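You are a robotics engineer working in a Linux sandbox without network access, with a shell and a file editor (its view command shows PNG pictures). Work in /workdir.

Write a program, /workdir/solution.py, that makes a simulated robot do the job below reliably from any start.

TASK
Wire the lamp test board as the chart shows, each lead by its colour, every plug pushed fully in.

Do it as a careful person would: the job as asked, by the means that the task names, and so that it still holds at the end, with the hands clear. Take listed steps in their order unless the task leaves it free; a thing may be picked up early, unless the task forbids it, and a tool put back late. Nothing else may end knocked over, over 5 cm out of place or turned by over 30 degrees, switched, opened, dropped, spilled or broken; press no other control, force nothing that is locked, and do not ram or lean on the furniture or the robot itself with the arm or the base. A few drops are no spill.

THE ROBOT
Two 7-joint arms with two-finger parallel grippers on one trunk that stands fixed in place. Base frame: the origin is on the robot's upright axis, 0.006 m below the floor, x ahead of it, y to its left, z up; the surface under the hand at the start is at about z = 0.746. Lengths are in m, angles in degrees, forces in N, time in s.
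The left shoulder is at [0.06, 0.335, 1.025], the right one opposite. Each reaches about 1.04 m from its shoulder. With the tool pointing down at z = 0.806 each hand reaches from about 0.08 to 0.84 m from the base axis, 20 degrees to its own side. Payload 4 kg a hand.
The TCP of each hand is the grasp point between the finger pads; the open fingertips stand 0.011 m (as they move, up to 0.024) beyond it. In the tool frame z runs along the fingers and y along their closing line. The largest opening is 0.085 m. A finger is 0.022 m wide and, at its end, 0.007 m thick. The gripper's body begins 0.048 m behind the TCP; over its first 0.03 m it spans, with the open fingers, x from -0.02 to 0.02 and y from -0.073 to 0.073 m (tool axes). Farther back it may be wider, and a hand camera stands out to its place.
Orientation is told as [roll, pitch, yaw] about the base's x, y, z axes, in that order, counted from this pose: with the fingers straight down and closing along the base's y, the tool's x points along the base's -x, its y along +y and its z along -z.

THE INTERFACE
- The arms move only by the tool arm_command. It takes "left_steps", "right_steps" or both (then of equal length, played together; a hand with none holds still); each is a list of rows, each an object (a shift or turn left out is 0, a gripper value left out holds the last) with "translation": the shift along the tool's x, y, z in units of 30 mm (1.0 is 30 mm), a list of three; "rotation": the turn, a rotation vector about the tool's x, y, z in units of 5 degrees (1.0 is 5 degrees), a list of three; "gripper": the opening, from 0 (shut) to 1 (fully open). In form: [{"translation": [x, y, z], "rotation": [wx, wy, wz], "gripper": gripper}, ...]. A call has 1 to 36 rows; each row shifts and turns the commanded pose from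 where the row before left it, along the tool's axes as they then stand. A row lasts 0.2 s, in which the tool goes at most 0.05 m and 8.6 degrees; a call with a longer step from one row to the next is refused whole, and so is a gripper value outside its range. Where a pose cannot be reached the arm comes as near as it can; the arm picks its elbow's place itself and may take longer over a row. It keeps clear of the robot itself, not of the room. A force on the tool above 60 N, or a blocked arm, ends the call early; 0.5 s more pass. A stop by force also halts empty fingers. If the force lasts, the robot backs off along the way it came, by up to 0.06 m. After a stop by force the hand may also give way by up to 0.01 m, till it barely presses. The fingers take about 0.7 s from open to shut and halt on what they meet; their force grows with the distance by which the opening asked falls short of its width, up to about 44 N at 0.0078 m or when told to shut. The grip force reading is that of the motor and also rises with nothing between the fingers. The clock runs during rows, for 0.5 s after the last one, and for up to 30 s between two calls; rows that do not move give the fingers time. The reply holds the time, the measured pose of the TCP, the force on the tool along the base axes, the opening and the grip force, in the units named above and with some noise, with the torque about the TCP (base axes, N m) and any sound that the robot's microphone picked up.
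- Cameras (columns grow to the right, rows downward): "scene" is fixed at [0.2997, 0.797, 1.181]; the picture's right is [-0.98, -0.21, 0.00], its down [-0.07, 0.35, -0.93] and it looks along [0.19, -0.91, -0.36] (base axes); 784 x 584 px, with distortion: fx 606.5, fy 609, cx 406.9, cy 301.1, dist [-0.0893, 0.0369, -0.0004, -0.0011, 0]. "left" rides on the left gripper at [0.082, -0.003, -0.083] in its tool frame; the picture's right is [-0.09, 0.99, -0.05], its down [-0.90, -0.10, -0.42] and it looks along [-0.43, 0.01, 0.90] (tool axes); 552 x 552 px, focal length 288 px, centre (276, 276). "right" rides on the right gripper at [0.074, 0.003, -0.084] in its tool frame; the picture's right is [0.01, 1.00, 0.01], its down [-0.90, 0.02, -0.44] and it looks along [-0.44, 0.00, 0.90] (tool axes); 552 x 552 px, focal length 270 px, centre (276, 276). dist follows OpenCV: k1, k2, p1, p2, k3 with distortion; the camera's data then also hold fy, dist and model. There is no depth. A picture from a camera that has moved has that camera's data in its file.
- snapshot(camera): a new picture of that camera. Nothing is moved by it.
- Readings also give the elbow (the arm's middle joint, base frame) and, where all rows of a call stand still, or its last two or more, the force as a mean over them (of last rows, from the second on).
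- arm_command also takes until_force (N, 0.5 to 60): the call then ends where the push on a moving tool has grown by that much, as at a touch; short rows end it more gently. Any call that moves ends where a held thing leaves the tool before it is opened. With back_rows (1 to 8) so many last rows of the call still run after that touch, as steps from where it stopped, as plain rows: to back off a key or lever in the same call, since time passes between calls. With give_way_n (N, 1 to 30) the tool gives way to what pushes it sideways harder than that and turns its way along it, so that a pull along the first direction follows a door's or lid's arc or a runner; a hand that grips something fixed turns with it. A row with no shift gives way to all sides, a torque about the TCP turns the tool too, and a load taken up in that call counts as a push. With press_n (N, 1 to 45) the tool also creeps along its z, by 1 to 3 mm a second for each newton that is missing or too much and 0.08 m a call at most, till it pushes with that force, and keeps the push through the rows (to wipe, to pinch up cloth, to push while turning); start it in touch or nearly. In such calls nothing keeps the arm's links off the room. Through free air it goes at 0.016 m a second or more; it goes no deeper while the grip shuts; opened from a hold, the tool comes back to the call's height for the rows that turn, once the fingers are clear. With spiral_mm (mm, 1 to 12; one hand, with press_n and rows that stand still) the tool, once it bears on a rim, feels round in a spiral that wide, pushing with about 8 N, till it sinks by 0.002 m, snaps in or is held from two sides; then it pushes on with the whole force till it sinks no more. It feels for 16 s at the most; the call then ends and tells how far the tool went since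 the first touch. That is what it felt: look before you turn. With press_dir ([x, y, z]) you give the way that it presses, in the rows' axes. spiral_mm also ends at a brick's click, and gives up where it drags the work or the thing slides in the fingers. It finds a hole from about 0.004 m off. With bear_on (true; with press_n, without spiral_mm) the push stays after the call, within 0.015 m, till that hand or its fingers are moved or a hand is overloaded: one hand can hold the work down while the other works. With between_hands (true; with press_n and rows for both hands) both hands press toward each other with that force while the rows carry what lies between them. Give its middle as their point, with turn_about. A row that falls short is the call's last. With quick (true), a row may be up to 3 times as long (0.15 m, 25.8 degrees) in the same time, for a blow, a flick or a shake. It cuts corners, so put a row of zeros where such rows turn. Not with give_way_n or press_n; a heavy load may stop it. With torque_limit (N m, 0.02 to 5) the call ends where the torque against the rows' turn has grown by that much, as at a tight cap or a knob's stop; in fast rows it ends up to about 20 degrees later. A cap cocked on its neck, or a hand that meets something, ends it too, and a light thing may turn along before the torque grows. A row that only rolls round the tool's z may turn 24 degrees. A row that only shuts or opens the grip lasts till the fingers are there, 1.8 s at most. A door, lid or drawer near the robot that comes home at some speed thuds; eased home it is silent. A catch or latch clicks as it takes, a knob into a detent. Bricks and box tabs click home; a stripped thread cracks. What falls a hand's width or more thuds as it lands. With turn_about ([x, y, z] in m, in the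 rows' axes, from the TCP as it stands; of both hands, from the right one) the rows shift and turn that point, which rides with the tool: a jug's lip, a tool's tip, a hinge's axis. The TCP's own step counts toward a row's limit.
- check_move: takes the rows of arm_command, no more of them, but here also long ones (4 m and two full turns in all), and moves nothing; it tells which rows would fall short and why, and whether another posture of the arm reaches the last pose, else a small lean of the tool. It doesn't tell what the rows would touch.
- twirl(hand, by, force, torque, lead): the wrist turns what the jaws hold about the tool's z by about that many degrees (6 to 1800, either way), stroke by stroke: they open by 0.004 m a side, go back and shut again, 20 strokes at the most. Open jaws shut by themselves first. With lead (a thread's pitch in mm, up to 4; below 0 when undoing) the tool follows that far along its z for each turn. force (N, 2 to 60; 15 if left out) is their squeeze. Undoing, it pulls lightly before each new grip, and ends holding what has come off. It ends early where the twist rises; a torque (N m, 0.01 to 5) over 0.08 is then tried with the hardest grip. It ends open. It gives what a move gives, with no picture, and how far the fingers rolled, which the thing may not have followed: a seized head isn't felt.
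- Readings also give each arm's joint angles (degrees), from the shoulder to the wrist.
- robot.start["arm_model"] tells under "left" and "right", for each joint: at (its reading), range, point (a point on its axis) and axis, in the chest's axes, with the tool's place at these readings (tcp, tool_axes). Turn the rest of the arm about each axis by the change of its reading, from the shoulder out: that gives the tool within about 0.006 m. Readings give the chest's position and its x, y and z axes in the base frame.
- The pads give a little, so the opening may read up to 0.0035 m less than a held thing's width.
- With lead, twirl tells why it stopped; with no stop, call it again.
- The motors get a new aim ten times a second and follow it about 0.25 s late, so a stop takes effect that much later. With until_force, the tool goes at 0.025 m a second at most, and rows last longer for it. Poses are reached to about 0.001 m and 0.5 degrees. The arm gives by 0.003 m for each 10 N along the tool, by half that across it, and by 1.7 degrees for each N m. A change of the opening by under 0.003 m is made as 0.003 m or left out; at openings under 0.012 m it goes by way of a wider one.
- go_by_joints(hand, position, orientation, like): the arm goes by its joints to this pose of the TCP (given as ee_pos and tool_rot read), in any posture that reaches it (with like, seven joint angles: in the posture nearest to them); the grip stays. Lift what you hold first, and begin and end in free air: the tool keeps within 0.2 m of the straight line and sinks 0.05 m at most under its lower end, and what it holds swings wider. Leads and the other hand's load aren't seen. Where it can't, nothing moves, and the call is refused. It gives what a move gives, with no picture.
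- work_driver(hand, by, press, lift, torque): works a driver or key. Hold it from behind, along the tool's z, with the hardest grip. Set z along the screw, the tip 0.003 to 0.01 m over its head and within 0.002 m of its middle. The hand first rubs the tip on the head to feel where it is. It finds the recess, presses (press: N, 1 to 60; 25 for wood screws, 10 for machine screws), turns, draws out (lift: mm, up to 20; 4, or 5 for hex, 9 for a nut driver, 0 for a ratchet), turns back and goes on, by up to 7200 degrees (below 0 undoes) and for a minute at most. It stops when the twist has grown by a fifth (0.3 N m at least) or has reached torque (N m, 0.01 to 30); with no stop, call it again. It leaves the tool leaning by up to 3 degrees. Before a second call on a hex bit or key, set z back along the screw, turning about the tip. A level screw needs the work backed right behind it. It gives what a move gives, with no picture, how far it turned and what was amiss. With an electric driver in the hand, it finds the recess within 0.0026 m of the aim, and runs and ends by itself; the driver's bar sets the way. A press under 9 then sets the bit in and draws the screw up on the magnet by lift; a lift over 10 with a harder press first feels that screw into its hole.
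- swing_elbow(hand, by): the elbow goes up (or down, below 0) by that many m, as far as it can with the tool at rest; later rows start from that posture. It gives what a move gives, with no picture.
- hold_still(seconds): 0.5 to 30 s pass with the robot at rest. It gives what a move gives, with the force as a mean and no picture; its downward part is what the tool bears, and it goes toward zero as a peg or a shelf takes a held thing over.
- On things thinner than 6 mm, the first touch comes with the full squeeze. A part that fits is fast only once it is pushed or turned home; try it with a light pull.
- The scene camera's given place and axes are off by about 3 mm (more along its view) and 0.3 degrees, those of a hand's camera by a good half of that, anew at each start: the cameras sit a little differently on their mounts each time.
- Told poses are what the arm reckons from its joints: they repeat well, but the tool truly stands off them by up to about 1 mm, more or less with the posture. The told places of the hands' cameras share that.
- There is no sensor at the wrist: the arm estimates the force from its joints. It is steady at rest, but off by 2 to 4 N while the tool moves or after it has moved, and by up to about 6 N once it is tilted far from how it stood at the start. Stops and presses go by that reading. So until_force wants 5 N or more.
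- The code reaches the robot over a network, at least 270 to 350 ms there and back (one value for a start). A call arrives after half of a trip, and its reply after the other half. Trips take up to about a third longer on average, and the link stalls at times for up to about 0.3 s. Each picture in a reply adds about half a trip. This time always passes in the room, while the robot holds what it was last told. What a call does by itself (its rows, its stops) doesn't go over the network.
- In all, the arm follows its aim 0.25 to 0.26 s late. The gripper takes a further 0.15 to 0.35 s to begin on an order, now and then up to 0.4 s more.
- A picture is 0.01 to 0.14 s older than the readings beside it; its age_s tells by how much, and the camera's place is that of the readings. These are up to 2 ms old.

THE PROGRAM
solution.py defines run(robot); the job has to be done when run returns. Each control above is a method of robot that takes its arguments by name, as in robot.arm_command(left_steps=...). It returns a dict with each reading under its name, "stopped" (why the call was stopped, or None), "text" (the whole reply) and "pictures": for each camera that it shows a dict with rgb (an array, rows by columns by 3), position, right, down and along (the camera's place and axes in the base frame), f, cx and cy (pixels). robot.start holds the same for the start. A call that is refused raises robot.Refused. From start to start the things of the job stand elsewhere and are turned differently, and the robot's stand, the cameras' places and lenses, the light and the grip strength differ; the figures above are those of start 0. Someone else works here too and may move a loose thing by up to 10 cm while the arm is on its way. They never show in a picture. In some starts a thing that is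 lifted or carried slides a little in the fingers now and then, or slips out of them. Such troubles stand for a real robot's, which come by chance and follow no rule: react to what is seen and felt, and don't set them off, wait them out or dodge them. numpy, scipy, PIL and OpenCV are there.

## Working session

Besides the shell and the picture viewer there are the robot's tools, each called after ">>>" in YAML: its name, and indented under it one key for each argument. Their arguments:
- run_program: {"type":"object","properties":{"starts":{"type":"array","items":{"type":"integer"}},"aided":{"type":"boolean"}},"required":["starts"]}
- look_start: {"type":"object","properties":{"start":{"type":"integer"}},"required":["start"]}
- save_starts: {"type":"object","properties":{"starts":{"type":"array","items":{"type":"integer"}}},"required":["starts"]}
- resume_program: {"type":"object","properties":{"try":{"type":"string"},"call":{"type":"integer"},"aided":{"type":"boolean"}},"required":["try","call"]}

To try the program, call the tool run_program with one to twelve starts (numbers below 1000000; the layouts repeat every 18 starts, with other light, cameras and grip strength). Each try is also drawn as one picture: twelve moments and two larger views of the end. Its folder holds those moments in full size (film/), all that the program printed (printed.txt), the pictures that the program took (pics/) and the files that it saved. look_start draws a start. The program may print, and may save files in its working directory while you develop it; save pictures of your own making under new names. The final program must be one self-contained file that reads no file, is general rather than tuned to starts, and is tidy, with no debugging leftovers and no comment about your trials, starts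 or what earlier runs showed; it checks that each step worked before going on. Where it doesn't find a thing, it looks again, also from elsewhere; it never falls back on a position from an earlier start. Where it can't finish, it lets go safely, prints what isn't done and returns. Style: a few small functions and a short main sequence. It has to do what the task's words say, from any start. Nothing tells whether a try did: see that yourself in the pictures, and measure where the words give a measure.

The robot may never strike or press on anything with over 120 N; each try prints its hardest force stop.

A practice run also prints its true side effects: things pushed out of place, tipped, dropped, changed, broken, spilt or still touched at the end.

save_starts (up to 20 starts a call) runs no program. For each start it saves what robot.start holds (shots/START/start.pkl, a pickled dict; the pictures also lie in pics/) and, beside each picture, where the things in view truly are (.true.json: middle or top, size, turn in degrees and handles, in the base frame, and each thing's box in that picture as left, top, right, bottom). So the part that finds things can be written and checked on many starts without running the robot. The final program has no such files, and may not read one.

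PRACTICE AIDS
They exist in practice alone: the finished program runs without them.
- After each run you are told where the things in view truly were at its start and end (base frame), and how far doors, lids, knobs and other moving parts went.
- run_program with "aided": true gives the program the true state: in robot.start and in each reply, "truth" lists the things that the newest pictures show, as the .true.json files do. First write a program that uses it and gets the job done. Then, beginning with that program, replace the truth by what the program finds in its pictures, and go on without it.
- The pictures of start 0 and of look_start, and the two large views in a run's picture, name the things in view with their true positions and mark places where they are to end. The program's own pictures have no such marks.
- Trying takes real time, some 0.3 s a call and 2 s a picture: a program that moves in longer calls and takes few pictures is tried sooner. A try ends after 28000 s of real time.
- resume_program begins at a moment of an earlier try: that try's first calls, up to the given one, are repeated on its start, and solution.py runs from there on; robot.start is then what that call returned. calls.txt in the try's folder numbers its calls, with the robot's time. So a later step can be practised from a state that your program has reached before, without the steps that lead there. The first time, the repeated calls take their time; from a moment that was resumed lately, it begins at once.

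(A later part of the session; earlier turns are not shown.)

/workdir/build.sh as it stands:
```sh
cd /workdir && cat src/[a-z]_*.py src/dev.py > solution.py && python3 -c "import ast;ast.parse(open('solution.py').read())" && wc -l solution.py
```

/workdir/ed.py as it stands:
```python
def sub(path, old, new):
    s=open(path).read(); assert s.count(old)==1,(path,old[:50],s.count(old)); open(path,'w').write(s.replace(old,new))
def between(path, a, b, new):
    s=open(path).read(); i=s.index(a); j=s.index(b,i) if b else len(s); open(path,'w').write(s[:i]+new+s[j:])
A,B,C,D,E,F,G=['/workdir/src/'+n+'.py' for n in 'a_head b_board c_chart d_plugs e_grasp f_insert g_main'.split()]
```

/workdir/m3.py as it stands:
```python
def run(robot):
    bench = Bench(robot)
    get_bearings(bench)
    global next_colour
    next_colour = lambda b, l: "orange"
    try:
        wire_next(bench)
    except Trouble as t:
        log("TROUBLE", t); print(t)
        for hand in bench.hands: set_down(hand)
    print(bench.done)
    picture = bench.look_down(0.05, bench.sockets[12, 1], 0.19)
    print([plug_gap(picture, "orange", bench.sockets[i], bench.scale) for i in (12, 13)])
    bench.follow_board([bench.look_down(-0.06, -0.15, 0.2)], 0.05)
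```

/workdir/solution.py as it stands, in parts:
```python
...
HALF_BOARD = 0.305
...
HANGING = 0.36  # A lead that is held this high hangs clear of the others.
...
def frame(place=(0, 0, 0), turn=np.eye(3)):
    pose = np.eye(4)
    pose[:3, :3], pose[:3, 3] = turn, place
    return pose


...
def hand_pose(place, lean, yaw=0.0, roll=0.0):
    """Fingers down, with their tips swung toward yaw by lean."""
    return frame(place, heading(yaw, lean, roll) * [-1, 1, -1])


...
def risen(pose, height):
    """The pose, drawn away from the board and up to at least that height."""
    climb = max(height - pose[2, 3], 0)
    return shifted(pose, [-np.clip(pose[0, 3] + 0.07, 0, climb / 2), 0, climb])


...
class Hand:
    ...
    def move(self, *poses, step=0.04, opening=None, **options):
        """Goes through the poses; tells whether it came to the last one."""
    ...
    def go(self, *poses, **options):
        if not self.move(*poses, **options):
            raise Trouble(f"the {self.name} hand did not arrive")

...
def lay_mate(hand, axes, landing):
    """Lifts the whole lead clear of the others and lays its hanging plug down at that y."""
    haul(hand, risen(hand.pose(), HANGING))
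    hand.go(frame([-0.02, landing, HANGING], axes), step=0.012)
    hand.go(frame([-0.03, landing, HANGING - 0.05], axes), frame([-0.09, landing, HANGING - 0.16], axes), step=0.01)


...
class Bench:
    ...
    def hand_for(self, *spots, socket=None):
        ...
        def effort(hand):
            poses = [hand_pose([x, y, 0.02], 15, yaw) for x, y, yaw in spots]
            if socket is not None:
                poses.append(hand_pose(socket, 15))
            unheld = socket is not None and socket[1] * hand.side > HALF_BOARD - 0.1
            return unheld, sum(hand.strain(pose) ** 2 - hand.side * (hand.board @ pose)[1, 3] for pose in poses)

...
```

>>> run_program:
  starts: [37,38,39,40,42,44]

```text
start 37: the program ran to its end; ended at 193 s after 86 calls; force stops 0; side effects: none; picture: runs/016_start37/film.png
truly, at the start (base frame, m): red lead middle [0.544, 0.193, 0.744]; red plug middle [0.658, 0.175, 0.747], turned -114.0 degrees; red plug middle [0.567, 0.09, 0.747], turned -130.0 degrees; green lead middle [0.504, 0.117, 0.747]; green plug middle [0.585, 0.042, 0.748], turned -127.0 degrees; green plug middle [0.48, 0.02, 0.747], turned -171.0 degrees; white lead middle [0.435, -0.012, 0.744]; white plug middle [0.518, -0.055, 0.747], turned -133.0 degrees; white plug middle [0.511, -0.071, 0.747], turned -114.0 degrees; yellow lead middle [0.452, -0.159, 0.744]; yellow plug middle [0.546, -0.112, 0.747], turned -77.0 degrees; yellow plug middle [0.548, -0.189, 0.747], turned -91.0 degrees; purple lead middle [0.404, -0.225, 0.744]; purple plug middle [0.493, -0.273, 0.747], turned -131.0 degrees; purple plug middle [0.474, -0.277, 0.747], turned -114.0 degrees; orange lead middle [0.368, -0.377, 0.744]
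truly, at the end (base frame, m): red lead middle [0.544, 0.193, 0.744]; red plug middle [0.658, 0.175, 0.747], turned -114.0 degrees; red plug middle [0.567, 0.09, 0.747], turned -130.0 degrees; green lead middle [0.504, 0.117, 0.747]; green plug middle [0.585, 0.042, 0.748], turned -127.0 degrees; green plug middle [0.48, 0.02, 0.747], turned -171.0 degrees; white lead middle [0.435, -0.012, 0.744]; white plug middle [0.518, -0.055, 0.747], turned -133.0 degrees; white plug middle [0.511, -0.071, 0.747], turned -114.0 degrees; yellow lead middle [0.452, -0.159, 0.744]; yellow plug middle [0.546, -0.112, 0.747], turned -77.0 degrees; yellow plug middle [0.548, -0.189, 0.747], turned -91.0 degrees; purple lead middle [0.404, -0.225, 0.744]; purple plug middle [0.493, -0.273, 0.747], turned -131.0 degrees; purple plug middle [0.474, -0.277, 0.747], turned -114.0 degrees; orange lead middle [0.321, -0.307, 0.747]
the left hand did not arrive
set()
[None, None]

start 38: the program ran to its end; ended at 156 s after 70 calls; force stops 0; side effects: none; picture: runs/016_start38/film.png
truly, at the start (base frame, m): red lead middle [0.377, 0.328, 0.745]; red plug middle [0.475, 0.358, 0.748], turned -77.0 degrees; red plug middle [0.467, 0.276, 0.748], turned -110.0 degrees; green lead middle [0.436, 0.277, 0.746]; green plug middle [0.538, 0.247, 0.748], turned -128.0 degrees; green plug middle [0.475, 0.181, 0.748], turned -138.0 degrees; white lead middle [0.42, 0.071, 0.745]; white plug middle [0.478, 0.138, 0.748], turned -86.0 degrees; white plug middle [0.526, 0.09, 0.748], turned -63.0 degrees; yellow lead middle [0.417, -0.053, 0.745]; yellow plug middle [0.509, 0.01, 0.748], turned -74.0 degrees; yellow plug middle [0.51, -0.116, 0.748], turned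 -103.0 degrees; purple lead middle [0.549, -0.065, 0.745]; purple plug middle [0.642, -0.029, 0.748], turned -117.0 degrees; purple plug middle [0.634, -0.129, 0.748], turned -82.0 degrees; orange lead middle [0.496, -0.21, 0.747]
truly, at the end (base frame, m): red lead middle [0.377, 0.328, 0.745]; red plug middle [0.475, 0.358, 0.748], turned -77.0 degrees; red plug middle [0.467, 0.276, 0.748], turned -110.0 degrees; green lead middle [0.436, 0.277, 0.746]; green plug middle [0.538, 0.247, 0.748], turned -128.0 degrees; green plug middle [0.475, 0.181, 0.748], turned -138.0 degrees; white lead middle [0.42, 0.071, 0.745]; white plug middle [0.478, 0.138, 0.748], turned -86.0 degrees; white plug middle [0.526, 0.09, 0.748], turned -63.0 degrees; yellow lead middle [0.417, -0.053, 0.745]; yellow plug middle [0.509, 0.01, 0.748], turned -74.0 degrees; yellow plug middle [0.51, -0.116, 0.748], turned -103.0 degrees; purple lead middle [0.549, -0.065, 0.745]; purple plug middle [0.642, -0.029, 0.748], turned -117.0 degrees; purple plug middle [0.634, -0.129, 0.748], turned -82.0 degrees; orange lead middle [0.497, -0.207, 0.747]
the left hand did not arrive
set()
[None, None]

start 39: the program ran to its end; ended at 178 s after 73 calls; force stops 0; side effects: none; picture: runs/016_start39/film.png
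truly, at the start (base frame, m): red lead middle [0.457, 0.455, 0.739]; red plug middle [0.551, 0.528, 0.742], turned -64.0 degrees; red plug middle [0.544, 0.385, 0.742], turned -100.0 degrees; green lead middle [0.427, 0.275, 0.739]; green plug middle [0.532, 0.274, 0.742], turned -99.0 degrees; green plug middle [0.507, 0.224, 0.742], turned -108.0 degrees; white lead middle [0.451, 0.332, 0.739]; white plug middle [0.538, 0.332, 0.742], turned -118.0 degrees; white plug middle [0.551, 0.301, 0.742], turned -97.0 degrees; yellow lead middle [0.478, 0.138, 0.739]; yellow plug middle [0.566, 0.18, 0.742], turned -88.0 degrees; yellow plug middle [0.579, 0.127, 0.742], turned -83.0 degrees; purple lead middle [0.457, 0.044, 0.739]; purple plug middle [0.559, 0.088, 0.742], turned -76.0 degrees; purple plug middle [0.535, 0.038, 0.742], turned -48.0 degrees; orange lead middle [0.446, -0.083, 0.739]
truly, at the end (base frame, m): red lead middle [0.457, 0.455, 0.739]; red plug middle [0.551, 0.528, 0.742], turned -64.0 degrees; red plug middle [0.544, 0.385, 0.742], turned -100.0 degrees; green lead middle [0.427, 0.275, 0.739]; green plug middle [0.532, 0.274, 0.742], turned -99.0 degrees; green plug middle [0.507, 0.224, 0.742], turned -108.0 degrees; white lead middle [0.451, 0.332, 0.739]; white plug middle [0.538, 0.332, 0.742], turned -118.0 degrees; white plug middle [0.551, 0.301, 0.742], turned -97.0 degrees; yellow lead middle [0.478, 0.138, 0.739]; yellow plug middle [0.566, 0.18, 0.742], turned -88.0 degrees; yellow plug middle [0.579, 0.127, 0.742], turned -83.0 degrees; purple lead middle [0.457, 0.044, 0.739]; purple plug middle [0.559, 0.088, 0.742], turned -76.0 degrees; purple plug middle [0.535, 0.038, 0.742], turned -48.0 degrees; orange lead middle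 [0.476, -0.081, 0.739]
the left hand did not arrive
set()
[None, None]

start 40: the program ran to its end; ended at 155 s after 70 calls; force stops 0; side effects: none; picture: runs/016_start40/film.png
truly, at the start (base frame, m): red lead middle [0.624, 0.279, 0.743]; red plug middle [0.719, 0.24, 0.747], turned -128.0 degrees; red plug middle [0.672, 0.19, 0.747], turned -137.0 degrees; green lead middle [0.494, 0.168, 0.743]; green plug middle [0.57, 0.118, 0.747], turned -152.0 degrees; green plug middle [0.559, 0.095, 0.747], turned -139.0 degrees; white lead middle [0.36, 0.023, 0.743]; white plug middle [0.452, 0.015, 0.747], turned -107.0 degrees; white plug middle [0.442, -0.044, 0.747], turned -109.0 degrees; yellow lead middle [0.391, -0.093, 0.743]; yellow plug middle [0.49, -0.087, 0.747], turned -101.0 degrees; yellow plug middle [0.481, -0.133, 0.747], turned -101.0 degrees; purple lead middle [0.441, -0.181, 0.743]; purple plug middle [0.537, -0.149, 0.747], turned -79.0 degrees; purple plug middle [0.537, -0.192, 0.747], turned -84.0 degrees; orange lead middle [0.286, -0.315, 0.743]
truly, at the end (base frame, m): red lead middle [0.624, 0.279, 0.743]; red plug middle [0.719, 0.24, 0.747], turned -128.0 degrees; red plug middle [0.672, 0.19, 0.747], turned -137.0 degrees; green lead middle [0.494, 0.168, 0.743]; green plug middle [0.57, 0.118, 0.747], turned -152.0 degrees; green plug middle [0.559, 0.095, 0.747], turned -139.0 degrees; white lead middle [0.36, 0.023, 0.743]; white plug middle [0.452, 0.015, 0.747], turned -107.0 degrees; white plug middle [0.442, -0.044, 0.747], turned -109.0 degrees; yellow lead middle [0.391, -0.093, 0.743]; yellow plug middle [0.49, -0.087, 0.747], turned -101.0 degrees; yellow plug middle [0.481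, -0.133, 0.747], turned -101.0 degrees; purple lead middle [0.441, -0.181, 0.743]; purple plug middle [0.537, -0.149, 0.747], turned -79.0 degrees; purple plug middle [0.537, -0.192, 0.747], turned -84.0 degrees; orange lead middle [0.286, -0.31, 0.744]
the left hand did not arrive
set()
[None, None]

start 42: the program ran to its end; ended at 160 s after 72 calls; force stops 0; side effects: none; picture: runs/016_start42/film.png
truly, at the start (base frame, m): red lead middle [0.301, 0.313, 0.743]; red plug middle [0.37, 0.369, 0.747], turned -82.0 degrees; red plug middle [0.392, 0.356, 0.747], turned -52.0 degrees; green lead middle [0.407, 0.236, 0.748]; green plug middle [0.439, 0.343, 0.747], turned -48.0 degrees; green plug middle [0.523, 0.212, 0.747], turned -104.0 degrees; white lead middle [0.385, 0.178, 0.745]; white plug middle [0.466, 0.2, 0.747], turned -106.0 degrees; white plug middle [0.488, 0.173, 0.747], turned -84.0 degrees; yellow lead middle [0.444, 0.132, 0.745]; yellow plug middle [0.537, 0.088, 0.747], turned -127.0 degrees; yellow plug middle [0.511, 0.075, 0.747], turned -113.0 degrees; purple lead middle [0.419, -0.068, 0.743]; purple plug middle [0.502, -0.014, 0.747], turned -59.0 degrees; purple plug middle [0.506, -0.038, 0.747], turned -58.0 degrees; orange lead middle [0.34, -0.057, 0.743]
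truly, at the end (base frame, m): red lead middle [0.301, 0.313, 0.743]; red plug middle [0.37, 0.369, 0.747], turned -82.0 degrees; red plug middle [0.392, 0.356, 0.747], turned -52.0 degrees; green lead middle [0.407, 0.236, 0.748]; green plug middle [0.439, 0.343, 0.747], turned -48.0 degrees; green plug middle [0.523, 0.212, 0.747], turned -104.0 degrees; white lead middle [0.385, 0.178, 0.745]; white plug middle [0.466, 0.2, 0.747], turned -106.0 degrees; white plug middle [0.488, 0.173, 0.747], turned -84.0 degrees; yellow lead middle [0.444, 0.132, 0.745]; yellow plug middle [0.537, 0.088, 0.747], turned -127.0 degrees; yellow plug middle [0.511, 0.075, 0.747], turned -113.0 degrees; purple lead middle [0.419, -0.068, 0.743]; purple plug middle [0.502, -0.014, 0.747], turned -59.0 degrees; purple plug middle [0.506, -0.038, 0.747], turned -58.0 degrees; orange lead middle [0.425, -0.142, 0.747]
the left hand did not arrive
set()
[None, None]

start 44: the program ran to its end; ended at 186 s after 85 calls; force stops 0; side effects: none; picture: runs/016_start44/film.png
truly, at the start (base frame, m): red lead middle [0.472, 0.27, 0.751]; red plug middle [0.582, 0.279, 0.754], turned -96.0 degrees; red plug middle [0.543, 0.198, 0.754], turned -115.0 degrees; green lead middle [0.471, 0.052, 0.751]; green plug middle [0.556, 0.102, 0.754], turned -66.0 degrees; green plug middle [0.563, 0.078, 0.754], turned -64.0 degrees; white lead middle [0.441, -0.015, 0.751]; white plug middle [0.533, 0.021, 0.754], turned -82.0 degrees; white plug middle [0.539, -0.024, 0.754], turned -82.0 degrees; yellow lead middle [0.468, -0.065, 0.753]; yellow plug middle [0.549, -0.129, 0.754], turned -138.0 degrees; yellow plug middle [0.525, -0.133, 0.754], turned -121.0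 degrees; purple lead middle [0.389, -0.148, 0.751]; purple plug middle [0.494, -0.159, 0.754], turned -89.0 degrees; purple plug middle [0.444, -0.229, 0.754], turned -127.0 degrees; orange lead middle [0.442, -0.294, 0.751]
truly, at the end (base frame, m): red lead middle [0.472, 0.27, 0.751]; red plug middle [0.582, 0.279, 0.754], turned -96.0 degrees; red plug middle [0.543, 0.198, 0.754], turned -115.0 degrees; green lead middle [0.471, 0.052, 0.751]; green plug middle [0.556, 0.102, 0.754], turned -66.0 degrees; green plug middle [0.563, 0.078, 0.754], turned -64.0 degrees; white lead middle [0.441, -0.015, 0.751]; white plug middle [0.533, 0.021, 0.754], turned -82.0 degrees; white plug middle [0.539, -0.024, 0.754], turned -82.0 degrees; yellow lead middle [0.468, -0.065, 0.753]; yellow plug middle [0.549, -0.129, 0.754], turned -138.0 degrees; yellow plug middle [0.525, -0.133, 0.754], turned -121.0 degrees; purple lead middle [0.389, -0.149, 0.751]; purple plug middle [0.494, -0.159, 0.754], turned -89.0 degrees; purple plug middle [0.439, -0.238, 0.754], turned -134.0 degrees; orange lead middle [0.422, -0.214, 0.757]
the left hand did not arrive
set()
[None, None]
```

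```bash
cd /workdir; for s in 37 38 39 40 42 44; do echo == $s; grep -B7 TROUBLE runs/016_start$s/log.txt | cut -c1-420; done; grep park runs/016_start40/log.txt
```

```text
== 37
[p27]    cmd 139.8 l 5 {'until_force': 15} [-159.  -175.2   16.2] [  0.  -26.  -20.3] F [2. 0. 1.] w 0.0204 q [ 53  68 -45  62  75  62  91] 
[p27]    cmd 141.4 l 4 {'until_force': 8} [-153.6 -174.1    5.5] [  0.  -26.  -20.3] F [ 2. -1.  1.] w 0.0204 q [ 53  69 -44  62  75  62  91] 
[p27]    cmd 143.2 l 1  [-153.6 -174.1    5.7] [  0.  -26.  -20.3] F [ 1. -1.  1.] w 0.0115 q [ 53  69 -44  62  75  62  91] 
[p27] TAKEN orange left socket 13 landing -0.18384112299545124
[p27]    cmd 146.9 l 5 {'until_force': 12} [-153.3 -174.4   75.1] [  0.  -26.  -20.3] F [ 1. -1. -0.] w 0.0115 q [ 53  64 -48  60  72  67  96] 
[p27]    cmd 159.1 l 15 {'until_force': 12} [-155.3 -175.1  359.4] [  0.  -26.  -20.3] F [ 2. -2.  0.] w 0.0115 q [ 69  58 -46   7  65 101 133] 
[p27]    cmd 160.1 l 12  [-148.7 -174.2  359.7] [ -0.1 -26.3 -20.3] F [ 2. -2. -0.] w 0.0115 q [ 70  60 -46   1  66 102 136] 
[p27] TROUBLE the left hand did not arrive
== 38
[p23]    cmd 108.2 l 5 {'until_force': 15} [ -83.4 -134.7   15.7] [ -0.1 -18.    0.1] F [ 1. -0. -0.] w 0.0244 q [ 33  76 -60  49  77  74 101] 
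[p23]    cmd 109.9 l 4 {'until_force': 8} [ -79.3 -135.     5.1] [ -0.1 -18.    0. ] F [ 1. -0. -0.] w 0.0244 q [ 33  77 -60  48  77  73 101] 
[p23]    cmd 111.6 l 1  [ -79.3 -135.1    4.9] [ -0.1 -18.    0. ] F [ 1.  0. -0.] w 0.0116 q [ 33  77 -60  48  77  73 101] 
[p23] TAKEN orange left socket 12 landing -0.2800736722165349
[p23]    cmd 115.5 l 5 {'until_force': 12} [ -79.4 -135.5   75.5] [ -0.1 -18.    0. ] F [ 1.  1. -2.] w 0.0116 q [ 34  72 -62  45  75  79 105] 
[p23]    cmd 124.4 l 15 {'until_force': 12} [ -80.  -134.7  275.9] [ -0.3 -18.2   0.1] F [ 1. -0. -2.] w 0.0112 q [ 50  66 -58   1  72 102 133] 
[p23]    cmd 125.5 l 15  [ -79.2 -136.   276.7] [ -0.5 -18.5   0.2] F [ 1.  1. -1.] w 0.0112 q [ 50  65 -58   3  72 101 132] 
[p23] TROUBLE the left hand did not arrive
== 39
[p23]    cmd 112.6 l 5 {'until_force': 15} [-140.5 -189.8   14.3] [  0.  -17.   12.4] F [ 1. -0. -2.] w 0.0245 q [ 15  68 -64  90  82  72  67] 
[p23]    cmd 114.2 l 4 {'until_force': 8} [-137.1 -189.     3.7] [  0.  -17.   12.4] F [-0.  1. -1.] w 0.0245 q [ 15  69 -64  90  84  72  67] 
[p23]    cmd 115.9 l 1  [-137.1 -189.2    4.2] [  0.  -17.1  12.4] F [0. 1. 0.] w 0.0119 q [ 15  69 -64  90  84  72  67] 
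[p23] TAKEN orange left socket 12 landing -0.26711005831667317
[p23]    cmd 119.7 l 5 {'until_force': 12} [-136.8 -189.    75.5] [  0.  -17.1  12.5] F [ 2. -1. -2.] w 0.0119 q [ 14  63 -68  88  77  76  72] 
[p23]    cmd 132.0 l 15 {'until_force': 12} [-137.7 -188.7  359.8] [  0.  -17.1  12.4] F [-1.  1. -1.] w 0.0116 q [ 19  45 -77  55  64 104  97] 
[p23]    cmd 135.0 l 12  [ -40.4 -253.9  358.3] [ -0.3 -16.6   7.8] F [ 1. -0. -3.] w 0.0116 q [ 42  58 -65   2  77 110 133] 
[p23] TROUBLE the left hand did not arrive
== 40
[p23]    cmd 107.0 l 5 {'until_force': 15} [-183.3 -174.5   15.6] [  0.1 -17.6  26.6] F [-0.  1. -1.] w 0.0252 q [ 55  74 -55  49  69  86  56] 
[p23]    cmd 108.8 l 5 {'until_force': 8} [-180.4 -171.6    4. ] [  0.  -17.6  26.6] F [ 2.  1. -2.] w 0.0252 q [ 54  75 -54  50  69  84  56] 
[p23]    cmd 110.6 l 1  [-180.1 -172.5    4.5] [  0.  -17.6  26.6] F [ 2.  2. -2.] w 0.0116 q [ 55  75 -54  50  69  84  56] 
[p23] TAKEN orange left socket 13 landing -0.2257264056794532
[p23]    cmd 114.4 l 5 {'until_force': 12} [-179.9 -172.9   75.6] [  0.  -17.6  26.6] F [ 1.  2. -2.] w 0.0116 q [ 55  70 -56  47  67  90  60] 
[p23]    cmd 123.7 l 15 {'until_force': 12} [-181.3 -171.4  286.7] [ -0.2 -17.6  26.6] F [ 1.  1. -2.] w 0.0116 q [ 71  65 -50   1  69 116  90] 
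[p23]    cmd 124.8 l 16  [-177.9 -172.6  288.2] [ -0.5 -17.5  25.6] F [ 1.  1. -2.] w 0.0116 q [ 71  64 -50   1  69 115  91] 
[p23] TROUBLE the left hand did not arrive
== 42
[p23]    cmd 103.8 l 5 {'until_force': 15} [-163.3 -183.2   15.9] [ -0.2 -16.4 -14. ] F [ 1. -0. -0.] w 0.024 q [ 24  66 -65  92  82  67  82] 
[p23]    cmd 105.6 l 5 {'until_force': 8} [-160.2 -184.5    3.9] [  0.1 -16.  -14. ] F [-0. -1. -0.] w 0.024 q [ 25  68 -64  91  83  67  82] 
[p23]    cmd 107.5 l 1  [-160.5 -184.5    3.5] [  0.1 -16.  -14. ] F [ 0. -1.  0.] w 0.0112 q [ 25  68 -64  91  83  67  82] 
[p23] TAKEN orange left socket 12 landing -0.25679188235401157
[p23]    cmd 111.3 l 5 {'until_force': 12} [-160.1 -184.5   75.6] [  0.1 -16.  -14. ] F [ 1.  0. -1.] w 0.0112 q [ 23  62 -69  88  77  73  87] 
[p23]    cmd 123.6 l 15 {'until_force': 12} [-160.5 -185.7  359.7] [  0.1 -16.  -14. ] F [1. 1. 0.] w 0.0112 q [ 29  45 -77  55  61 101 112] 
[p23]    cmd 126.4 l 14  [ -63.9 -234.4  358.7] [ -0.1 -16.   -1.2] F [-1. -1. -1.] w 0.0112 q [ 52  58 -62   2  75 111 133] 
[p23] TROUBLE the left hand did not arrive
== 44
[p27]    cmd 133.9 l 5 {'until_force': 15} [ -76.6 -180.4   15.7] [  0.1 -18.8 -13.3] F [-2.  0. -1.] w 0.0248 q [ 37  71 -55  59  74  68 103] 
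[p27]    cmd 135.8 l 5 {'until_force': 8} [ -72.7 -179.7    4.4] [  0.  -18.8 -13.3] F [-1.  1. -1.] w 0.0248 q [ 37  72 -55  58  74  67 103] 
[p27]    cmd 137.6 l 1  [ -72.5 -179.8    4.8] [  0.  -18.8 -13.3] F [-1. -0. -1.] w 0.0116 q [ 37  72 -55  58  74  67 103] 
[p27] TAKEN orange left socket 13 landing -0.205926434628464
[p27]    cmd 141.4 l 5 {'until_force': 12} [ -73.  -180.3   75.5] [  0.  -18.8 -13.3] F [-1.  1. -1.] w 0.0116 q [ 37  67 -58  56  71  73 107] 
[p27]    cmd 152.8 l 15 {'until_force': 12} [ -74.4 -178.6  335.5] [  0.  -19.3 -13.3] F [-1.  1. -2.] w 0.0116 q [ 56  60 -54   1  67 105 141] 
[p27]    cmd 153.9 l 6  [ -73.8 -178.3  334.8] [  0.  -19.3 -13.3] F [-2.  0. -2.] w 0.0116 q [ 56  60 -54   1  67 105 141] 
[p27] TROUBLE the left hand did not arrive
[p0]    park 4.6 l [ -73   55 -112   98   63   95  125] [0.144  0.66   1.2728] 
[p0]    park 14.1 r [ -73   54 -112   98   63   95  125] [ 0.144 -0.659  1.274] 
[p2]    park 23.7 r [ -74   55 -112   98   63   94  125] [ 0.143  -0.6602  1.2729] 
[p8]    park 44.7 l [ -73   55 -113   98   63   95  125] [0.1457 0.6603 1.271 ] 
[p15]    park 69.8 r [ -73   55 -113   98   63   95  125] [ 0.1441 -0.66    1.272 ] 
[p17]    park 79.8 l [ -73   55 -113   98   64   95  124] [0.146  0.6602 1.2712] 
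[p19]    park 90.2 r [ -73   54 -112   98   63   95  125] [ 0.146  -0.6582  1.2751] 
[p23]    park 148.6 l [ -73   55 -113   98   63   95  125] [0.1451 0.6601 1.2721] 
```

```bash
cd /workdir && python3 - <<'E'
from ed import *
sub(G,"""                poses.append(hand_pose(socket, 15))
            unheld = socket is not None and socket[1] * hand.side > HALF_BOARD - 0.1
""","""                poses += [hand_pose(socket, 15)] + [risen(pose, HANGING) for pose in poses]
            unheld = socket is not None and socket[1] * hand.side < 0.1 - HALF_BOARD
""")
sub(F,"""    hand.go(frame([-0.02, landing, HANGING], axes), step=0.012)
    hand.go(frame""","""    hand.move(frame([-0.02, landing, HANGING], axes), step=0.012)
    hand.move(frame""")
E
sh build.sh; cat m3.py >> solution.py
```

```text
1218 solution.py
```

>>> run_program:
  starts: [37,38,39,40,42,44]

```text
start 37: the program ran to its end; ended at 239 s after 108 calls; force stops 0; side effects: none; picture: runs/017_start37/film.png
truly, at the start (base frame, m): red lead middle [0.544, 0.193, 0.744]; red plug middle [0.658, 0.175, 0.747], turned -114.0 degrees; red plug middle [0.567, 0.09, 0.747], turned -130.0 degrees; green lead middle [0.504, 0.117, 0.747]; green plug middle [0.585, 0.042, 0.748], turned -127.0 degrees; green plug middle [0.48, 0.02, 0.747], turned -171.0 degrees; white lead middle [0.435, -0.012, 0.744]; white plug middle [0.518, -0.055, 0.747], turned -133.0 degrees; white plug middle [0.511, -0.071, 0.747], turned -114.0 degrees; yellow lead middle [0.452, -0.159, 0.744]; yellow plug middle [0.546, -0.112, 0.747], turned -77.0 degrees; yellow plug middle [0.548, -0.189, 0.747], turned -91.0 degrees; purple lead middle [0.404, -0.225, 0.744]; purple plug middle [0.493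, -0.273, 0.747], turned -131.0 degrees; purple plug middle [0.474, -0.277, 0.747], turned -114.0 degrees; orange lead middle [0.368, -0.377, 0.744]
truly, at the end (base frame, m): red lead middle [0.544, 0.193, 0.744]; red plug middle [0.658, 0.175, 0.747], turned -114.0 degrees; red plug middle [0.567, 0.09, 0.747], turned -130.0 degrees; green lead middle [0.504, 0.117, 0.747]; green plug middle [0.585, 0.042, 0.748], turned -127.0 degrees; green plug middle [0.48, 0.02, 0.747], turned -171.0 degrees; white lead middle [0.435, -0.012, 0.744]; white plug middle [0.518, -0.055, 0.747], turned -133.0 degrees; white plug middle [0.511, -0.071, 0.747], turned -114.0 degrees; yellow lead middle [0.452, -0.159, 0.744]; yellow plug middle [0.546, -0.112, 0.747], turned -77.0 degrees; yellow plug middle [0.548, -0.189, 0.747], turned -91.0 degrees; purple lead middle [0.404, -0.225, 0.744]; purple plug middle [0.493, -0.273, 0.747], turned -131.0 degrees; purple plug middle [0.474, -0.277, 0.747], turned -114.0 degrees; orange lead middle [0.423, -0.396, 0.761]
{12, 13}
[np.float64(9.532014299682909e-05), np.float64(7.769959567267663e-05)]

start 38: the program ran to its end; ended at 187 s after 80 calls; force stops 0; side effects: none; picture: runs/017_start38/film.png
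truly, at the start (base frame, m): red lead middle [0.377, 0.328, 0.745]; red plug middle [0.475, 0.358, 0.748], turned -77.0 degrees; red plug middle [0.467, 0.276, 0.748], turned -110.0 degrees; green lead middle [0.436, 0.277, 0.746]; green plug middle [0.538, 0.247, 0.748], turned -128.0 degrees; green plug middle [0.475, 0.181, 0.748], turned -138.0 degrees; white lead middle [0.42, 0.071, 0.745]; white plug middle [0.478, 0.138, 0.748], turned -86.0 degrees; white plug middle [0.526, 0.09, 0.748], turned -63.0 degrees; yellow lead middle [0.417, -0.053, 0.745]; yellow plug middle [0.509, 0.01, 0.748], turned -74.0 degrees; yellow plug middle [0.51, -0.116, 0.748], turned -103.0 degrees; purple lead middle [0.549, -0.065, 0.745]; purple plug middle [0.642, -0.029, 0.748], turned -117.0 degrees; purple plug middle [0.634, -0.129, 0.748], turned -82.0 degrees; orange lead middle [0.496, -0.21, 0.747]
truly, at the end (base frame, m): red lead middle [0.377, 0.328, 0.745]; red plug middle [0.475, 0.358, 0.748], turned -77.0 degrees; red plug middle [0.467, 0.276, 0.748], turned -110.0 degrees; green lead middle [0.436, 0.277, 0.746]; green plug middle [0.538, 0.247, 0.748], turned -128.0 degrees; green plug middle [0.475, 0.181, 0.748], turned -138.0 degrees; white lead middle [0.42, 0.071, 0.745]; white plug middle [0.478, 0.138, 0.748], turned -86.0 degrees; white plug middle [0.526, 0.09, 0.748], turned -63.0 degrees; yellow lead middle [0.417, -0.053, 0.745]; yellow plug middle [0.509, 0.01, 0.748], turned -74.0 degrees; yellow plug middle [0.51, -0.116, 0.748], turned -103.0 degrees; purple lead middle [0.549, -0.065, 0.745]; purple plug middle [0.642, -0.029, 0.748], turned -117.0 degrees; purple plug middle [0.634, -0.129, 0.748], turned -82.0 degrees; orange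 lead middle [0.505, -0.297, 0.746]
the pin did not find its socket
set()
[None, None]

start 39: the program ran to its end; ended at 291 s after 147 calls; force stops 0; side effects: none; picture: runs/017_start39/film.png
truly, at the start (base frame, m): red lead middle [0.457, 0.455, 0.739]; red plug middle [0.551, 0.528, 0.742], turned -64.0 degrees; red plug middle [0.544, 0.385, 0.742], turned -100.0 degrees; green lead middle [0.427, 0.275, 0.739]; green plug middle [0.532, 0.274, 0.742], turned -99.0 degrees; green plug middle [0.507, 0.224, 0.742], turned -108.0 degrees; white lead middle [0.451, 0.332, 0.739]; white plug middle [0.538, 0.332, 0.742], turned -118.0 degrees; white plug middle [0.551, 0.301, 0.742], turned -97.0 degrees; yellow lead middle [0.478, 0.138, 0.739]; yellow plug middle [0.566, 0.18, 0.742], turned -88.0 degrees; yellow plug middle [0.579, 0.127, 0.742], turned -83.0 degrees; purple lead middle [0.457, 0.044, 0.739]; purple plug middle [0.559, 0.088, 0.742], turned -76.0 degrees; purple plug middle [0.535, 0.038, 0.742], turned -48.0 degrees; orange lead middle [0.446, -0.083, 0.739]
truly, at the end (base frame, m): red lead middle [0.457, 0.455, 0.739]; red plug middle [0.551, 0.528, 0.742], turned -64.0 degrees; red plug middle [0.544, 0.385, 0.742], turned -100.0 degrees; green lead middle [0.427, 0.275, 0.739]; green plug middle [0.532, 0.274, 0.742], turned -99.0 degrees; green plug middle [0.507, 0.224, 0.742], turned -108.0 degrees; white lead middle [0.451, 0.332, 0.739]; white plug middle [0.538, 0.332, 0.742], turned -118.0 degrees; white plug middle [0.551, 0.301, 0.742], turned -97.0 degrees; yellow lead middle [0.478, 0.138, 0.739]; yellow plug middle [0.566, 0.18, 0.742], turned -88.0 degrees; yellow plug middle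 [0.579, 0.127, 0.742], turned -83.0 degrees; purple lead middle [0.457, 0.044, 0.739]; purple plug middle [0.559, 0.088, 0.742], turned -76.0 degrees; purple plug middle [0.535, 0.038, 0.742], turned -48.0 degrees; orange lead middle [0.555, -0.093, 0.756]
{12, 13}
[np.float64(0.0005122997710247743), np.float64(0.0014979966208907708)]

start 40: the program ran to its end; ended at 381 s after 206 calls; force stops 0; side effects: none; picture: runs/017_start40/film.png
truly, at the start (base frame, m): red lead middle [0.624, 0.279, 0.743]; red plug middle [0.719, 0.24, 0.747], turned -128.0 degrees; red plug middle [0.672, 0.19, 0.747], turned -137.0 degrees; green lead middle [0.494, 0.168, 0.743]; green plug middle [0.57, 0.118, 0.747], turned -152.0 degrees; green plug middle [0.559, 0.095, 0.747], turned -139.0 degrees; white lead middle [0.36, 0.023, 0.743]; white plug middle [0.452, 0.015, 0.747], turned -107.0 degrees; white plug middle [0.442, -0.044, 0.747], turned -109.0 degrees; yellow lead middle [0.391, -0.093, 0.743]; yellow plug middle [0.49, -0.087, 0.747], turned -101.0 degrees; yellow plug middle [0.481, -0.133, 0.747], turned -101.0 degrees; purple lead middle [0.441, -0.181, 0.743]; purple plug middle [0.537, -0.149, 0.747], turned -79.0 degrees; purple plug middle [0.537, -0.192, 0.747], turned -84.0 degrees; orange lead middle [0.286, -0.315, 0.743]
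truly, at the end (base frame, m): red lead middle [0.624, 0.279, 0.743]; red plug middle [0.719, 0.24, 0.747], turned -128.0 degrees; red plug middle [0.672, 0.19, 0.747], turned -137.0 degrees; green lead middle [0.494, 0.168, 0.743]; green plug middle [0.57, 0.118, 0.747], turned -152.0 degrees; green plug middle [0.559, 0.095, 0.747], turned -139.0 degrees; white lead middle [0.36, 0.023, 0.743]; white plug middle [0.452, 0.015, 0.747], turned -107.0 degrees; white plug middle [0.442, -0.044, 0.747], turned -109.0 degrees; yellow lead middle [0.391, -0.093, 0.743]; yellow plug middle [0.49, -0.087, 0.747], turned -101.0 degrees; yellow plug middle [0.481, -0.133, 0.747], turned -101.0 degrees; purple lead middle [0.441, -0.181, 0.743]; purple plug middle [0.537, -0.149, 0.747], turned -79.0 degrees; purple plug middle [0.537, -0.192, 0.747], turned -84.0 degrees; orange lead middle [0.455, -0.38, 0.764]
{12, 13}
[np.float64(-5.05727349689785e-05), np.float64(0.005519615995552989)]

start 42: the program ran to its end; ended at 241 s after 125 calls; force stops 0; side effects: none; picture: runs/017_start42/film.png
truly, at the start (base frame, m): red lead middle [0.301, 0.313, 0.743]; red plug middle [0.37, 0.369, 0.747], turned -82.0 degrees; red plug middle [0.392, 0.356, 0.747], turned -52.0 degrees; green lead middle [0.407, 0.236, 0.748]; green plug middle [0.439, 0.343, 0.747], turned -48.0 degrees; green plug middle [0.523, 0.212, 0.747], turned -104.0 degrees; white lead middle [0.385, 0.178, 0.745]; white plug middle [0.466, 0.2, 0.747], turned -106.0 degrees; white plug middle [0.488, 0.173, 0.747], turned -84.0 degrees; yellow lead middle [0.444, 0.132, 0.745]; yellow plug middle [0.537, 0.088, 0.747], turned -127.0 degrees; yellow plug middle [0.511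, 0.075, 0.747], turned -113.0 degrees; purple lead middle [0.419, -0.068, 0.743]; purple plug middle [0.502, -0.014, 0.747], turned -59.0 degrees; purple plug middle [0.506, -0.038, 0.747], turned -58.0 degrees; orange lead middle [0.34, -0.057, 0.743]
truly, at the end (base frame, m): red lead middle [0.301, 0.313, 0.743]; red plug middle [0.37, 0.369, 0.747], turned -82.0 degrees; red plug middle [0.392, 0.356, 0.747], turned -52.0 degrees; green lead middle [0.407, 0.236, 0.748]; green plug middle [0.439, 0.343, 0.747], turned -48.0 degrees; green plug middle [0.523, 0.212, 0.747], turned -104.0 degrees; white lead middle [0.385, 0.178, 0.745]; white plug middle [0.466, 0.2, 0.747], turned -106.0 degrees; white plug middle [0.488, 0.173, 0.747], turned -84.0 degrees; yellow lead middle [0.444, 0.132, 0.745]; yellow plug middle [0.537, 0.088, 0.747], turned -127.0 degrees; yellow plug middle [0.511, 0.075, 0.747], turned -113.0 degrees; purple lead middle [0.419, -0.068, 0.743]; purple plug middle [0.502, -0.014, 0.747], turned -59.0 degrees; purple plug middle [0.506, -0.038, 0.747], turned -58.0 degrees; orange lead middle [0.491, -0.133, 0.75]
the fingers came down on something
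{12}
[np.float64(0.0015000178210589493), None]

start 44: the program ran to its end; ended at 150 s after 70 calls; force stops 0; side effects: none; picture: runs/017_start44/film.png
truly, at the start (base frame, m): red lead middle [0.472, 0.27, 0.751]; red plug middle [0.582, 0.279, 0.754], turned -96.0 degrees; red plug middle [0.543, 0.198, 0.754], turned -115.0 degrees; green lead middle [0.471, 0.052, 0.751]; green plug middle [0.556, 0.102, 0.754], turned -66.0 degrees; green plug middle [0.563, 0.078, 0.754], turned -64.0 degrees; white lead middle [0.441, -0.015, 0.751]; white plug middle [0.533, 0.021, 0.754], turned -82.0 degrees; white plug middle [0.539, -0.024, 0.754], turned -82.0 degrees; yellow lead middle [0.468, -0.065, 0.753]; yellow plug middle [0.549, -0.129, 0.754], turned -138.0 degrees; yellow plug middle [0.525, -0.133, 0.754], turned -121.0 degrees; purple lead middle [0.389, -0.148, 0.751]; purple plug middle [0.494, -0.159, 0.754], turned -89.0 degrees; purple plug middle [0.444, -0.229, 0.754], turned -127.0 degrees; orange lead middle [0.442, -0.294, 0.751]
truly, at the end (base frame, m): red lead middle [0.472, 0.27, 0.751]; red plug middle [0.582, 0.279, 0.754], turned -96.0 degrees; red plug middle [0.543, 0.198, 0.754], turned -115.0 degrees; green lead middle [0.471, 0.052, 0.751]; green plug middle [0.556, 0.102, 0.754], turned -66.0 degrees; green plug middle [0.563, 0.078, 0.754], turned -64.0 degrees; white lead middle [0.441, -0.015, 0.751]; white plug middle [0.533, 0.021, 0.754], turned -82.0 degrees; white plug middle [0.539, -0.024, 0.754], turned -82.0 degrees; yellow lead middle [0.468, -0.065, 0.753]; yellow plug middle [0.549, -0.129, 0.754], turned -138.0 degrees; yellow plug middle [0.525, -0.133, 0.754], turned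 -121.0 degrees; purple lead middle [0.389, -0.148, 0.751]; purple plug middle [0.494, -0.159, 0.754], turned -88.0 degrees; purple plug middle [0.444, -0.229, 0.754], turned -128.0 degrees; orange lead middle [0.423, -0.216, 0.753]
the board has moved
set()
[None, None]
```

```bash
cd /workdir; for s in 37 39 40; do echo == $s; grep -E "TAKEN|held|press|HOME|TROUBLE|variant|board" runs/017_start$s/log.txt | sed -e 's/ M \[.*//' -e 's/\. / /g' -e 's/\.\]/]/g' -e 's/  */ /g' -e 's/^\[p[0-9]*\]//' | cut -c1-200 | head -$((s==40?48:44)); done
```

```text
== 37
 board 14 of 14 39 [0.2 0.1 0.1] max 0.7
 TAKEN orange right socket 13 landing -0.18365001374441048
 held 0.83 [ -49.5 -243.7 95.2 0 0 0 ] d [-0.4 -0.1 -0.5 0 0.1 0 ]
 board 6 of 14 6 [ 1.1 -0.1 -0.2] max 0.9
 cmd 161.7 r 3 {'press_n': 12, 'spiral_mm': 8} [ -16.5 -263.2 35.6] [ 0.4 -14.9 -20.3] F [ 0 -1 0] w 0.0115 q [-48 45 -50 119 74 36 106] ['the right tool went since the first touch: [0.004, -0.0016, 0
 board 6 of 13 6 [0.8 0 0 ] max 0.8
 TAKEN orange right socket 12 landing None
 held 0.82 [ -47.1 -203.4 95.7 0 -0.7 0 ] d [-0.5 -0.9 -0.8 0 -0.9 0 ]
 board 6 of 13 6 [ 1.1 -0.3 -0.1] max 1.0
 cmd 222.1 r 3 {'press_n': 12, 'spiral_mm': 8} [ -17 -222.6 35.1] [ -0.7 -15.7 -20 ] F [-1 0 1] w 0.0115 q [-26 37 -28 119 62 23 109] ['the right tool went since the first touch: [0.0039, -0.0011, 0.0
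 board 8 of 12 8 [ 0.6 -0.2 0 ] max 0.7
== 39
 board 14 of 14 37 [0.2 0.2 0 ] max 0.2
 TAKEN orange right socket 13 landing -0.20823902456656274
 held 0.87 [ -47.8 -248.1 97.4 0 0.1 0 ] d [-0.2 0.4 -0.3 0 -0 0 ]
 board 6 of 14 6 [0.3 0.3 0.1] max 0.5
 cmd 158.0 r 3 {'press_n': 12, 'spiral_mm': 8} [ -20.2 -268 35.8] [ 0.1 -16.3 7 ] F [-3 -1 3] w 0.0119 q [ -2 59 -52 86 68 52 115] ['the right tool went since the first touch: [0.0046, 0.0004, -0.0003
 press [0 0 0] holder [-0 1 4] adv 0.0 holder at [ 7.4 -212 82.6] give [ -6 2 -26]
 press [ 0 0 -0] holder [-1 3 14] adv 0.0 holder at [ 7.4 -212 82.8] give [ -7 2 -35]
 press [-5 0 2] holder [ 4 -2 12] adv 0.0 holder at [ 7.4 -212 82.7] give [-10 4 -34]
 press [-5 -0 1] holder [ 7 -1 12] adv 0.0 holder at [ 7.5 -212 82.7] give [-11 3 -34]
 press [-5 -0 0] holder [ 8 -2 11] adv -0.0 holder at [ 7.5 -212 82.7] give [-12 3 -34]
 press [-4 0 0] holder [ 8 -1 11] adv -0.0 holder at [ 7.5 -212 82.7] give [-12 2 -34]
 press [-5 0 0] holder [ 6 1 12] adv -0.0 holder at [ 7.5 -212 82.7] give [-12 1 -34]
 press [-5 -0 0] holder [ 9 -1 11] adv -0.0 holder at [ 7.4 -211.9 82.7] give [-13 2 -34]
 press [-4 0 -0] holder [ 6 1 11] adv 0.1 holder at [ 7.5 -212 82.8] give [-12 1 -34]
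 press [-5 -0 0] holder [ 9 -1 10] adv 0.1 holder at [ 7.4 -211.9 82.7] give [-13 2 -33]
 press [-5 -0 0] holder [ 7 1 11] adv 0.1 holder at [ 7.4 -212 82.8] give [-12 1 -34]
 press [-5 -0 0] holder [ 8 1 11] adv 0.1 holder at [ 7.4 -212 82.8] give [-13 1 -34]
 press [-5 -0 0] holder [ 9 -1 10] adv 0.1 holder at [ 7.4 -211.9 82.7] give [-13 2 -33]
 press [-5 -0 0] holder [ 6 1 12] adv 0.1 holder at [ 7.4 -212 82.7] give [-12 1 -34]
 press [-4 0 -0] holder [ 9 -1 10] adv 0.1 holder at [ 7.4 -211.9 82.7] give [-13 2 -33]
 press [-5 -0 1] holder [ 8 1 12] adv 0.1 holder at [ 7.4 -211.9 82.7] give [-13 1 -34]
 press [-5 -0 0] holder [ 9 -1 12] adv 0.1 holder at [ 7.3 -212 82.7] give [-13 2 -34]
 press [-5 -0 0] holder [ 7 1 12] adv 0.1 holder at [ 7.3 -211.9 82.7] give [-13 1 -34]
 press [-5 -0 0] holder [ 8 -1 12] adv 0.1 holder at [ 7.3 -212 82.7] give [-13 2 -34]
 press [-5 -0 0] holder [ 9 -1 12] adv 0.1 holder at [ 7.3 -212 82.7] give [-13 1 -34]
 NOT HOME
 press [0 0 0] holder [ 3 2 31] adv 0.0 holder at [ 6.3 -212.9 82.7] give [ -6 2 -26]
 press [-4 -0 1] holder [ 3 2 34] adv 0.0 holder at [ 6.4 -212.8 82.7] give [ -7 2 -29]
 press [-11 -3 3] holder [ 8 -1 35] adv 0.1 holder at [ 6.3 -212.8 82.7] give [ -9 3 -30]
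 press [-16 -2 3] holder [14 -3 36] adv 0.1 holder at [ 6.1 -213 82.7] give [-13 3 -32]
 press [-20 -2 3] holder [17 -2 37] adv 0.4 holder at [ 6.1 -213.1 82.8] give [-16 2 -32]
 press [-27 -4 6] holder [22 -5 33] adv 0.9 holder at [ 6.1 -213 82.8] give [-20 1 -30]
 press [-29 -4 4] holder [23 -2 34] adv 2.1 holder at [ 6.1 -212.9 82.7] give [-20 -2 -30]
 press [-33 -5 5] holder [25 -1 32] adv 3.3 holder at [ 6.8 -212.7 82.8] give [-21 -3 -30]
 press [-33 -3 3] holder [26 -0 31] adv 5.6 holder at [ 8.8 -212.9 82.7] give [-22 -3 -30]
 press [-34 -4 2] holder [24 -0 32] adv 7.8 holder at [ 10.5 -212.9 82.6] give [-22 -3 -30]
 HOME
 board 6 of 13 7 [1.7 0.2 0.5] max 3.7
 TAKEN orange right socket 12 landing None
 held 0.73 [ -47.1 -205.9 98.9 0 -2.3 0 ] d [ 0.9 0.9 1.6 0 -2.4 0 ]
 board 6 of 13 6 [-0.2 0.3 -0.1] max 0.6
 cmd 275.8 r 3 {'press_n': 12, 'spiral_mm': 8} [ -22.4 -227.1 37.5] [ 0.2 -26 7.2] F [-0 -1 1] w 0.0116 q [ 8 53 -40 95 79 40 95] ['the right tool went since the first touch: [0.0053, 0.0009, 0.0014]'
 board 8 of 12 8 [-0.4 0.3 -0 ] max 0.4
== 40
 board 14 of 14 36 [0.1 0.2 0.1] max 0.5
 TAKEN orange right socket 13 landing -0.22536583528476886
 held 0.93 [ -46.5 -245.3 96.1 0 4.7 0 ] d [1.2 0.6 0.8 0 4.8 0 ]
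 board 3 of 14 3 [0.4 0 0.1] max 0.6
 cmd 155.8 r 3 {'press_n': 12, 'spiral_mm': 8} [ -26.5 -266 37.1] [ -0.5 -2.3 -15.2] F [-2 0 0] w 0.0116 q [-47 58 -69 110 66 62 114] ['the right tool went since the first touch: [0.0067, -0.0017, 0.0
 press [0 0 0] holder [-1 1 2] adv 0.0 holder at [ 6.7 -210.5 81.5] give [ -6 3 -26]
 press [ 1 -1 -0] holder [-1 3 10] adv 0.0 holder at [ 7.6 -210 81.8] give [ -7 3 -36]
 press [ 1 -0 0] holder [ 3 -1 8] adv 0.0 holder at [ 7.6 -209.9 81.8] give [-10 4 -35]
 press [ 1 -0 0] holder [ 5 -2 8] adv 0.0 holder at [ 7.5 -210 81.8] give [-10 4 -34]
 press [ 1 -0 0] holder [3 0 8] adv 0.0 holder at [ 7.6 -209.9 81.8] give [-10 3 -34]
 press [ 1 -0 0] holder [3 0 8] adv 0.0 holder at [ 7.6 -209.9 81.8] give [-10 3 -34]
 press [ 0 -0 0] holder [ 5 -1 8] adv 0.0 holder at [ 7.3 -209.8 81.8] give [-11 3 -34]
 press [ 0 -0 0] holder [ 5 -1 8] adv 0.0 holder at [ 7.3 -209.8 81.8] give [-10 3 -34]
 press [ 1 -0 0] holder [5 0 9] adv 0.0 holder at [ 7.3 -209.8 81.8] give [-10 2 -35]
 press [ 1 -0 0] holder [5 0 9] adv 0.0 holder at [ 7.3 -209.8 81.8] give [-10 2 -35]
 press [ 1 -0 0] holder [5 0 9] adv 0.0 holder at [ 7.3 -209.8 81.8] give [-10 2 -35]
 press [ 1 -0 0] holder [3 1 9] adv 0.0 holder at [ 7.2 -209.8 81.8] give [-10 2 -35]
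 press [ 1 -0 0] holder [4 0 9] adv 0.0 holder at [ 7.3 -209.8 81.8] give [-10 3 -34]
 press [ 1 -0 0] holder [4 0 9] adv 0.0 holder at [ 7.3 -209.8 81.8] give [-10 3 -34]
 press [ 1 -0 0] holder [4 0 9] adv 0.0 holder at [ 7.3 -209.8 81.8] give [-10 3 -34]
 press [ 1 -0 0] holder [4 0 9] adv 0.0 holder at [ 7.3 -209.8 81.8] give [-10 3 -34]
 press [ 1 -0 0] holder [4 0 9] adv 0.0 holder at [ 7.3 -209.8 81.8] give [-10 3 -34]
 press [ 1 -0 0] holder [4 0 9] adv 0.0 holder at [ 7.3 -209.8 81.8] give [-10 3 -34]
 press [ 1 -0 0] holder [ 5 -1 8] adv 0.0 holder at [ 7.3 -209.8 81.8] give [-10 4 -34]
 press [ 1 -0 0] holder [5 0 9] adv 0.0 holder at [ 7.3 -209.8 81.8] give [-10 3 -34]
 NOT HOME
 press [0 0 0] holder [-1 3 27] adv 0.0 holder at [ 5 -211 81.4] give [ -6 2 -27]
 press [-6 -1 2] holder [ 5 -1 30] adv -0.0 holder at [ 4.9 -210.8 81.8] give [ -8 4 -33]
 press [-10 -1 2] holder [ 8 -1 31] adv 0.0 holder at [ 4.9 -210.8 81.7] give [-11 3 -34]
 press [-14 -1 2] holder [13 -4 28] adv 0.8 holder at [ 4.9 -210.8 81.8] give [-15 3 -33]
 press [-21 -0 4] holder [17 -4 27] adv 0.9 holder at [ 5 -210.7 81.8] give [-18 1 -31]
 press [-26 0 2] holder [17 -3 26] adv 0.8 holder at [ 5 -210.8 81.7] give [-18 -1 -31]
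 press [-32 -1 4] holder [17 -1 26] adv 0.8 holder at [ 5 -210.8 81.7] give [-19 -2 -30]
 press [-37 -1 4] holder [18 -1 26] adv 0.9 holder at [ 5 -210.7 81.7] give [-20 -3 -30]
 press [-37 -2 2] holder [17 0 25] adv 0.9 holder at [ 5 -210.7 81.6] give [-19 -3 -30]
 press [-39 -3 3] holder [17 0 25] adv 0.8 holder at [ 5 -210.7 81.6] give [-19 -3 -30]
 press [-40 -4 2] holder [19 -2 24] adv 0.8 holder at [ 4.9 -210.8 81.7] give [-20 -3 -30]
 press [-38 -4 4] holder [17 1 26] adv 4.5 holder at [ 6.5 -210.5 81.5] give [-20 -4 -30]
 press [-38 -4 -1] holder [16 1 24] adv 8.7 holder at [ 5.7 -210.3 81.3] give [-20 -4 -29]
 press [-40 -5 0] holder [17 0 24] adv 8.7 holder at [ 5.7 -210.2 81.2] give [-20 -4 -30]
 press [-41 -5 0] holder [17 0 24] adv 8.7 holder at [ 5.7 -210.2 81.2] give [-20 -4 -30]
 press [ 5 3 -17] holder [ 0 -1 -0] adv 44.5 holder at [ -16.5 -215.6 48.4] give [2 2 3]
 NOT HOME
 press [0 0 0] holder [ 0 -1 -2] adv 0.0 holder at [ 4.7 -210.8 51.3] give [-0 -0 -0]
 press [0 0 0] holder [-0 -0 -1] adv 0.0 holder at [ 4.2 -211.3 39 ] give [ 0 0 -0]
 press [0 0 0] holder [-0 -0 -1] adv 0.0 holder at [ 4.2 -211.2 27.2] give [-0 -0 -0]
 press [0 0 0] holder [-1 1 -1] adv 0.0 holder at [ 3.7 -211.8 15.4] give [-0 0 -0]
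 press [ 0 -0 0] holder [0 2 1] adv 0.0 holder at [ 3.6 -211.6 3.4] give [-0 0 -0]
```

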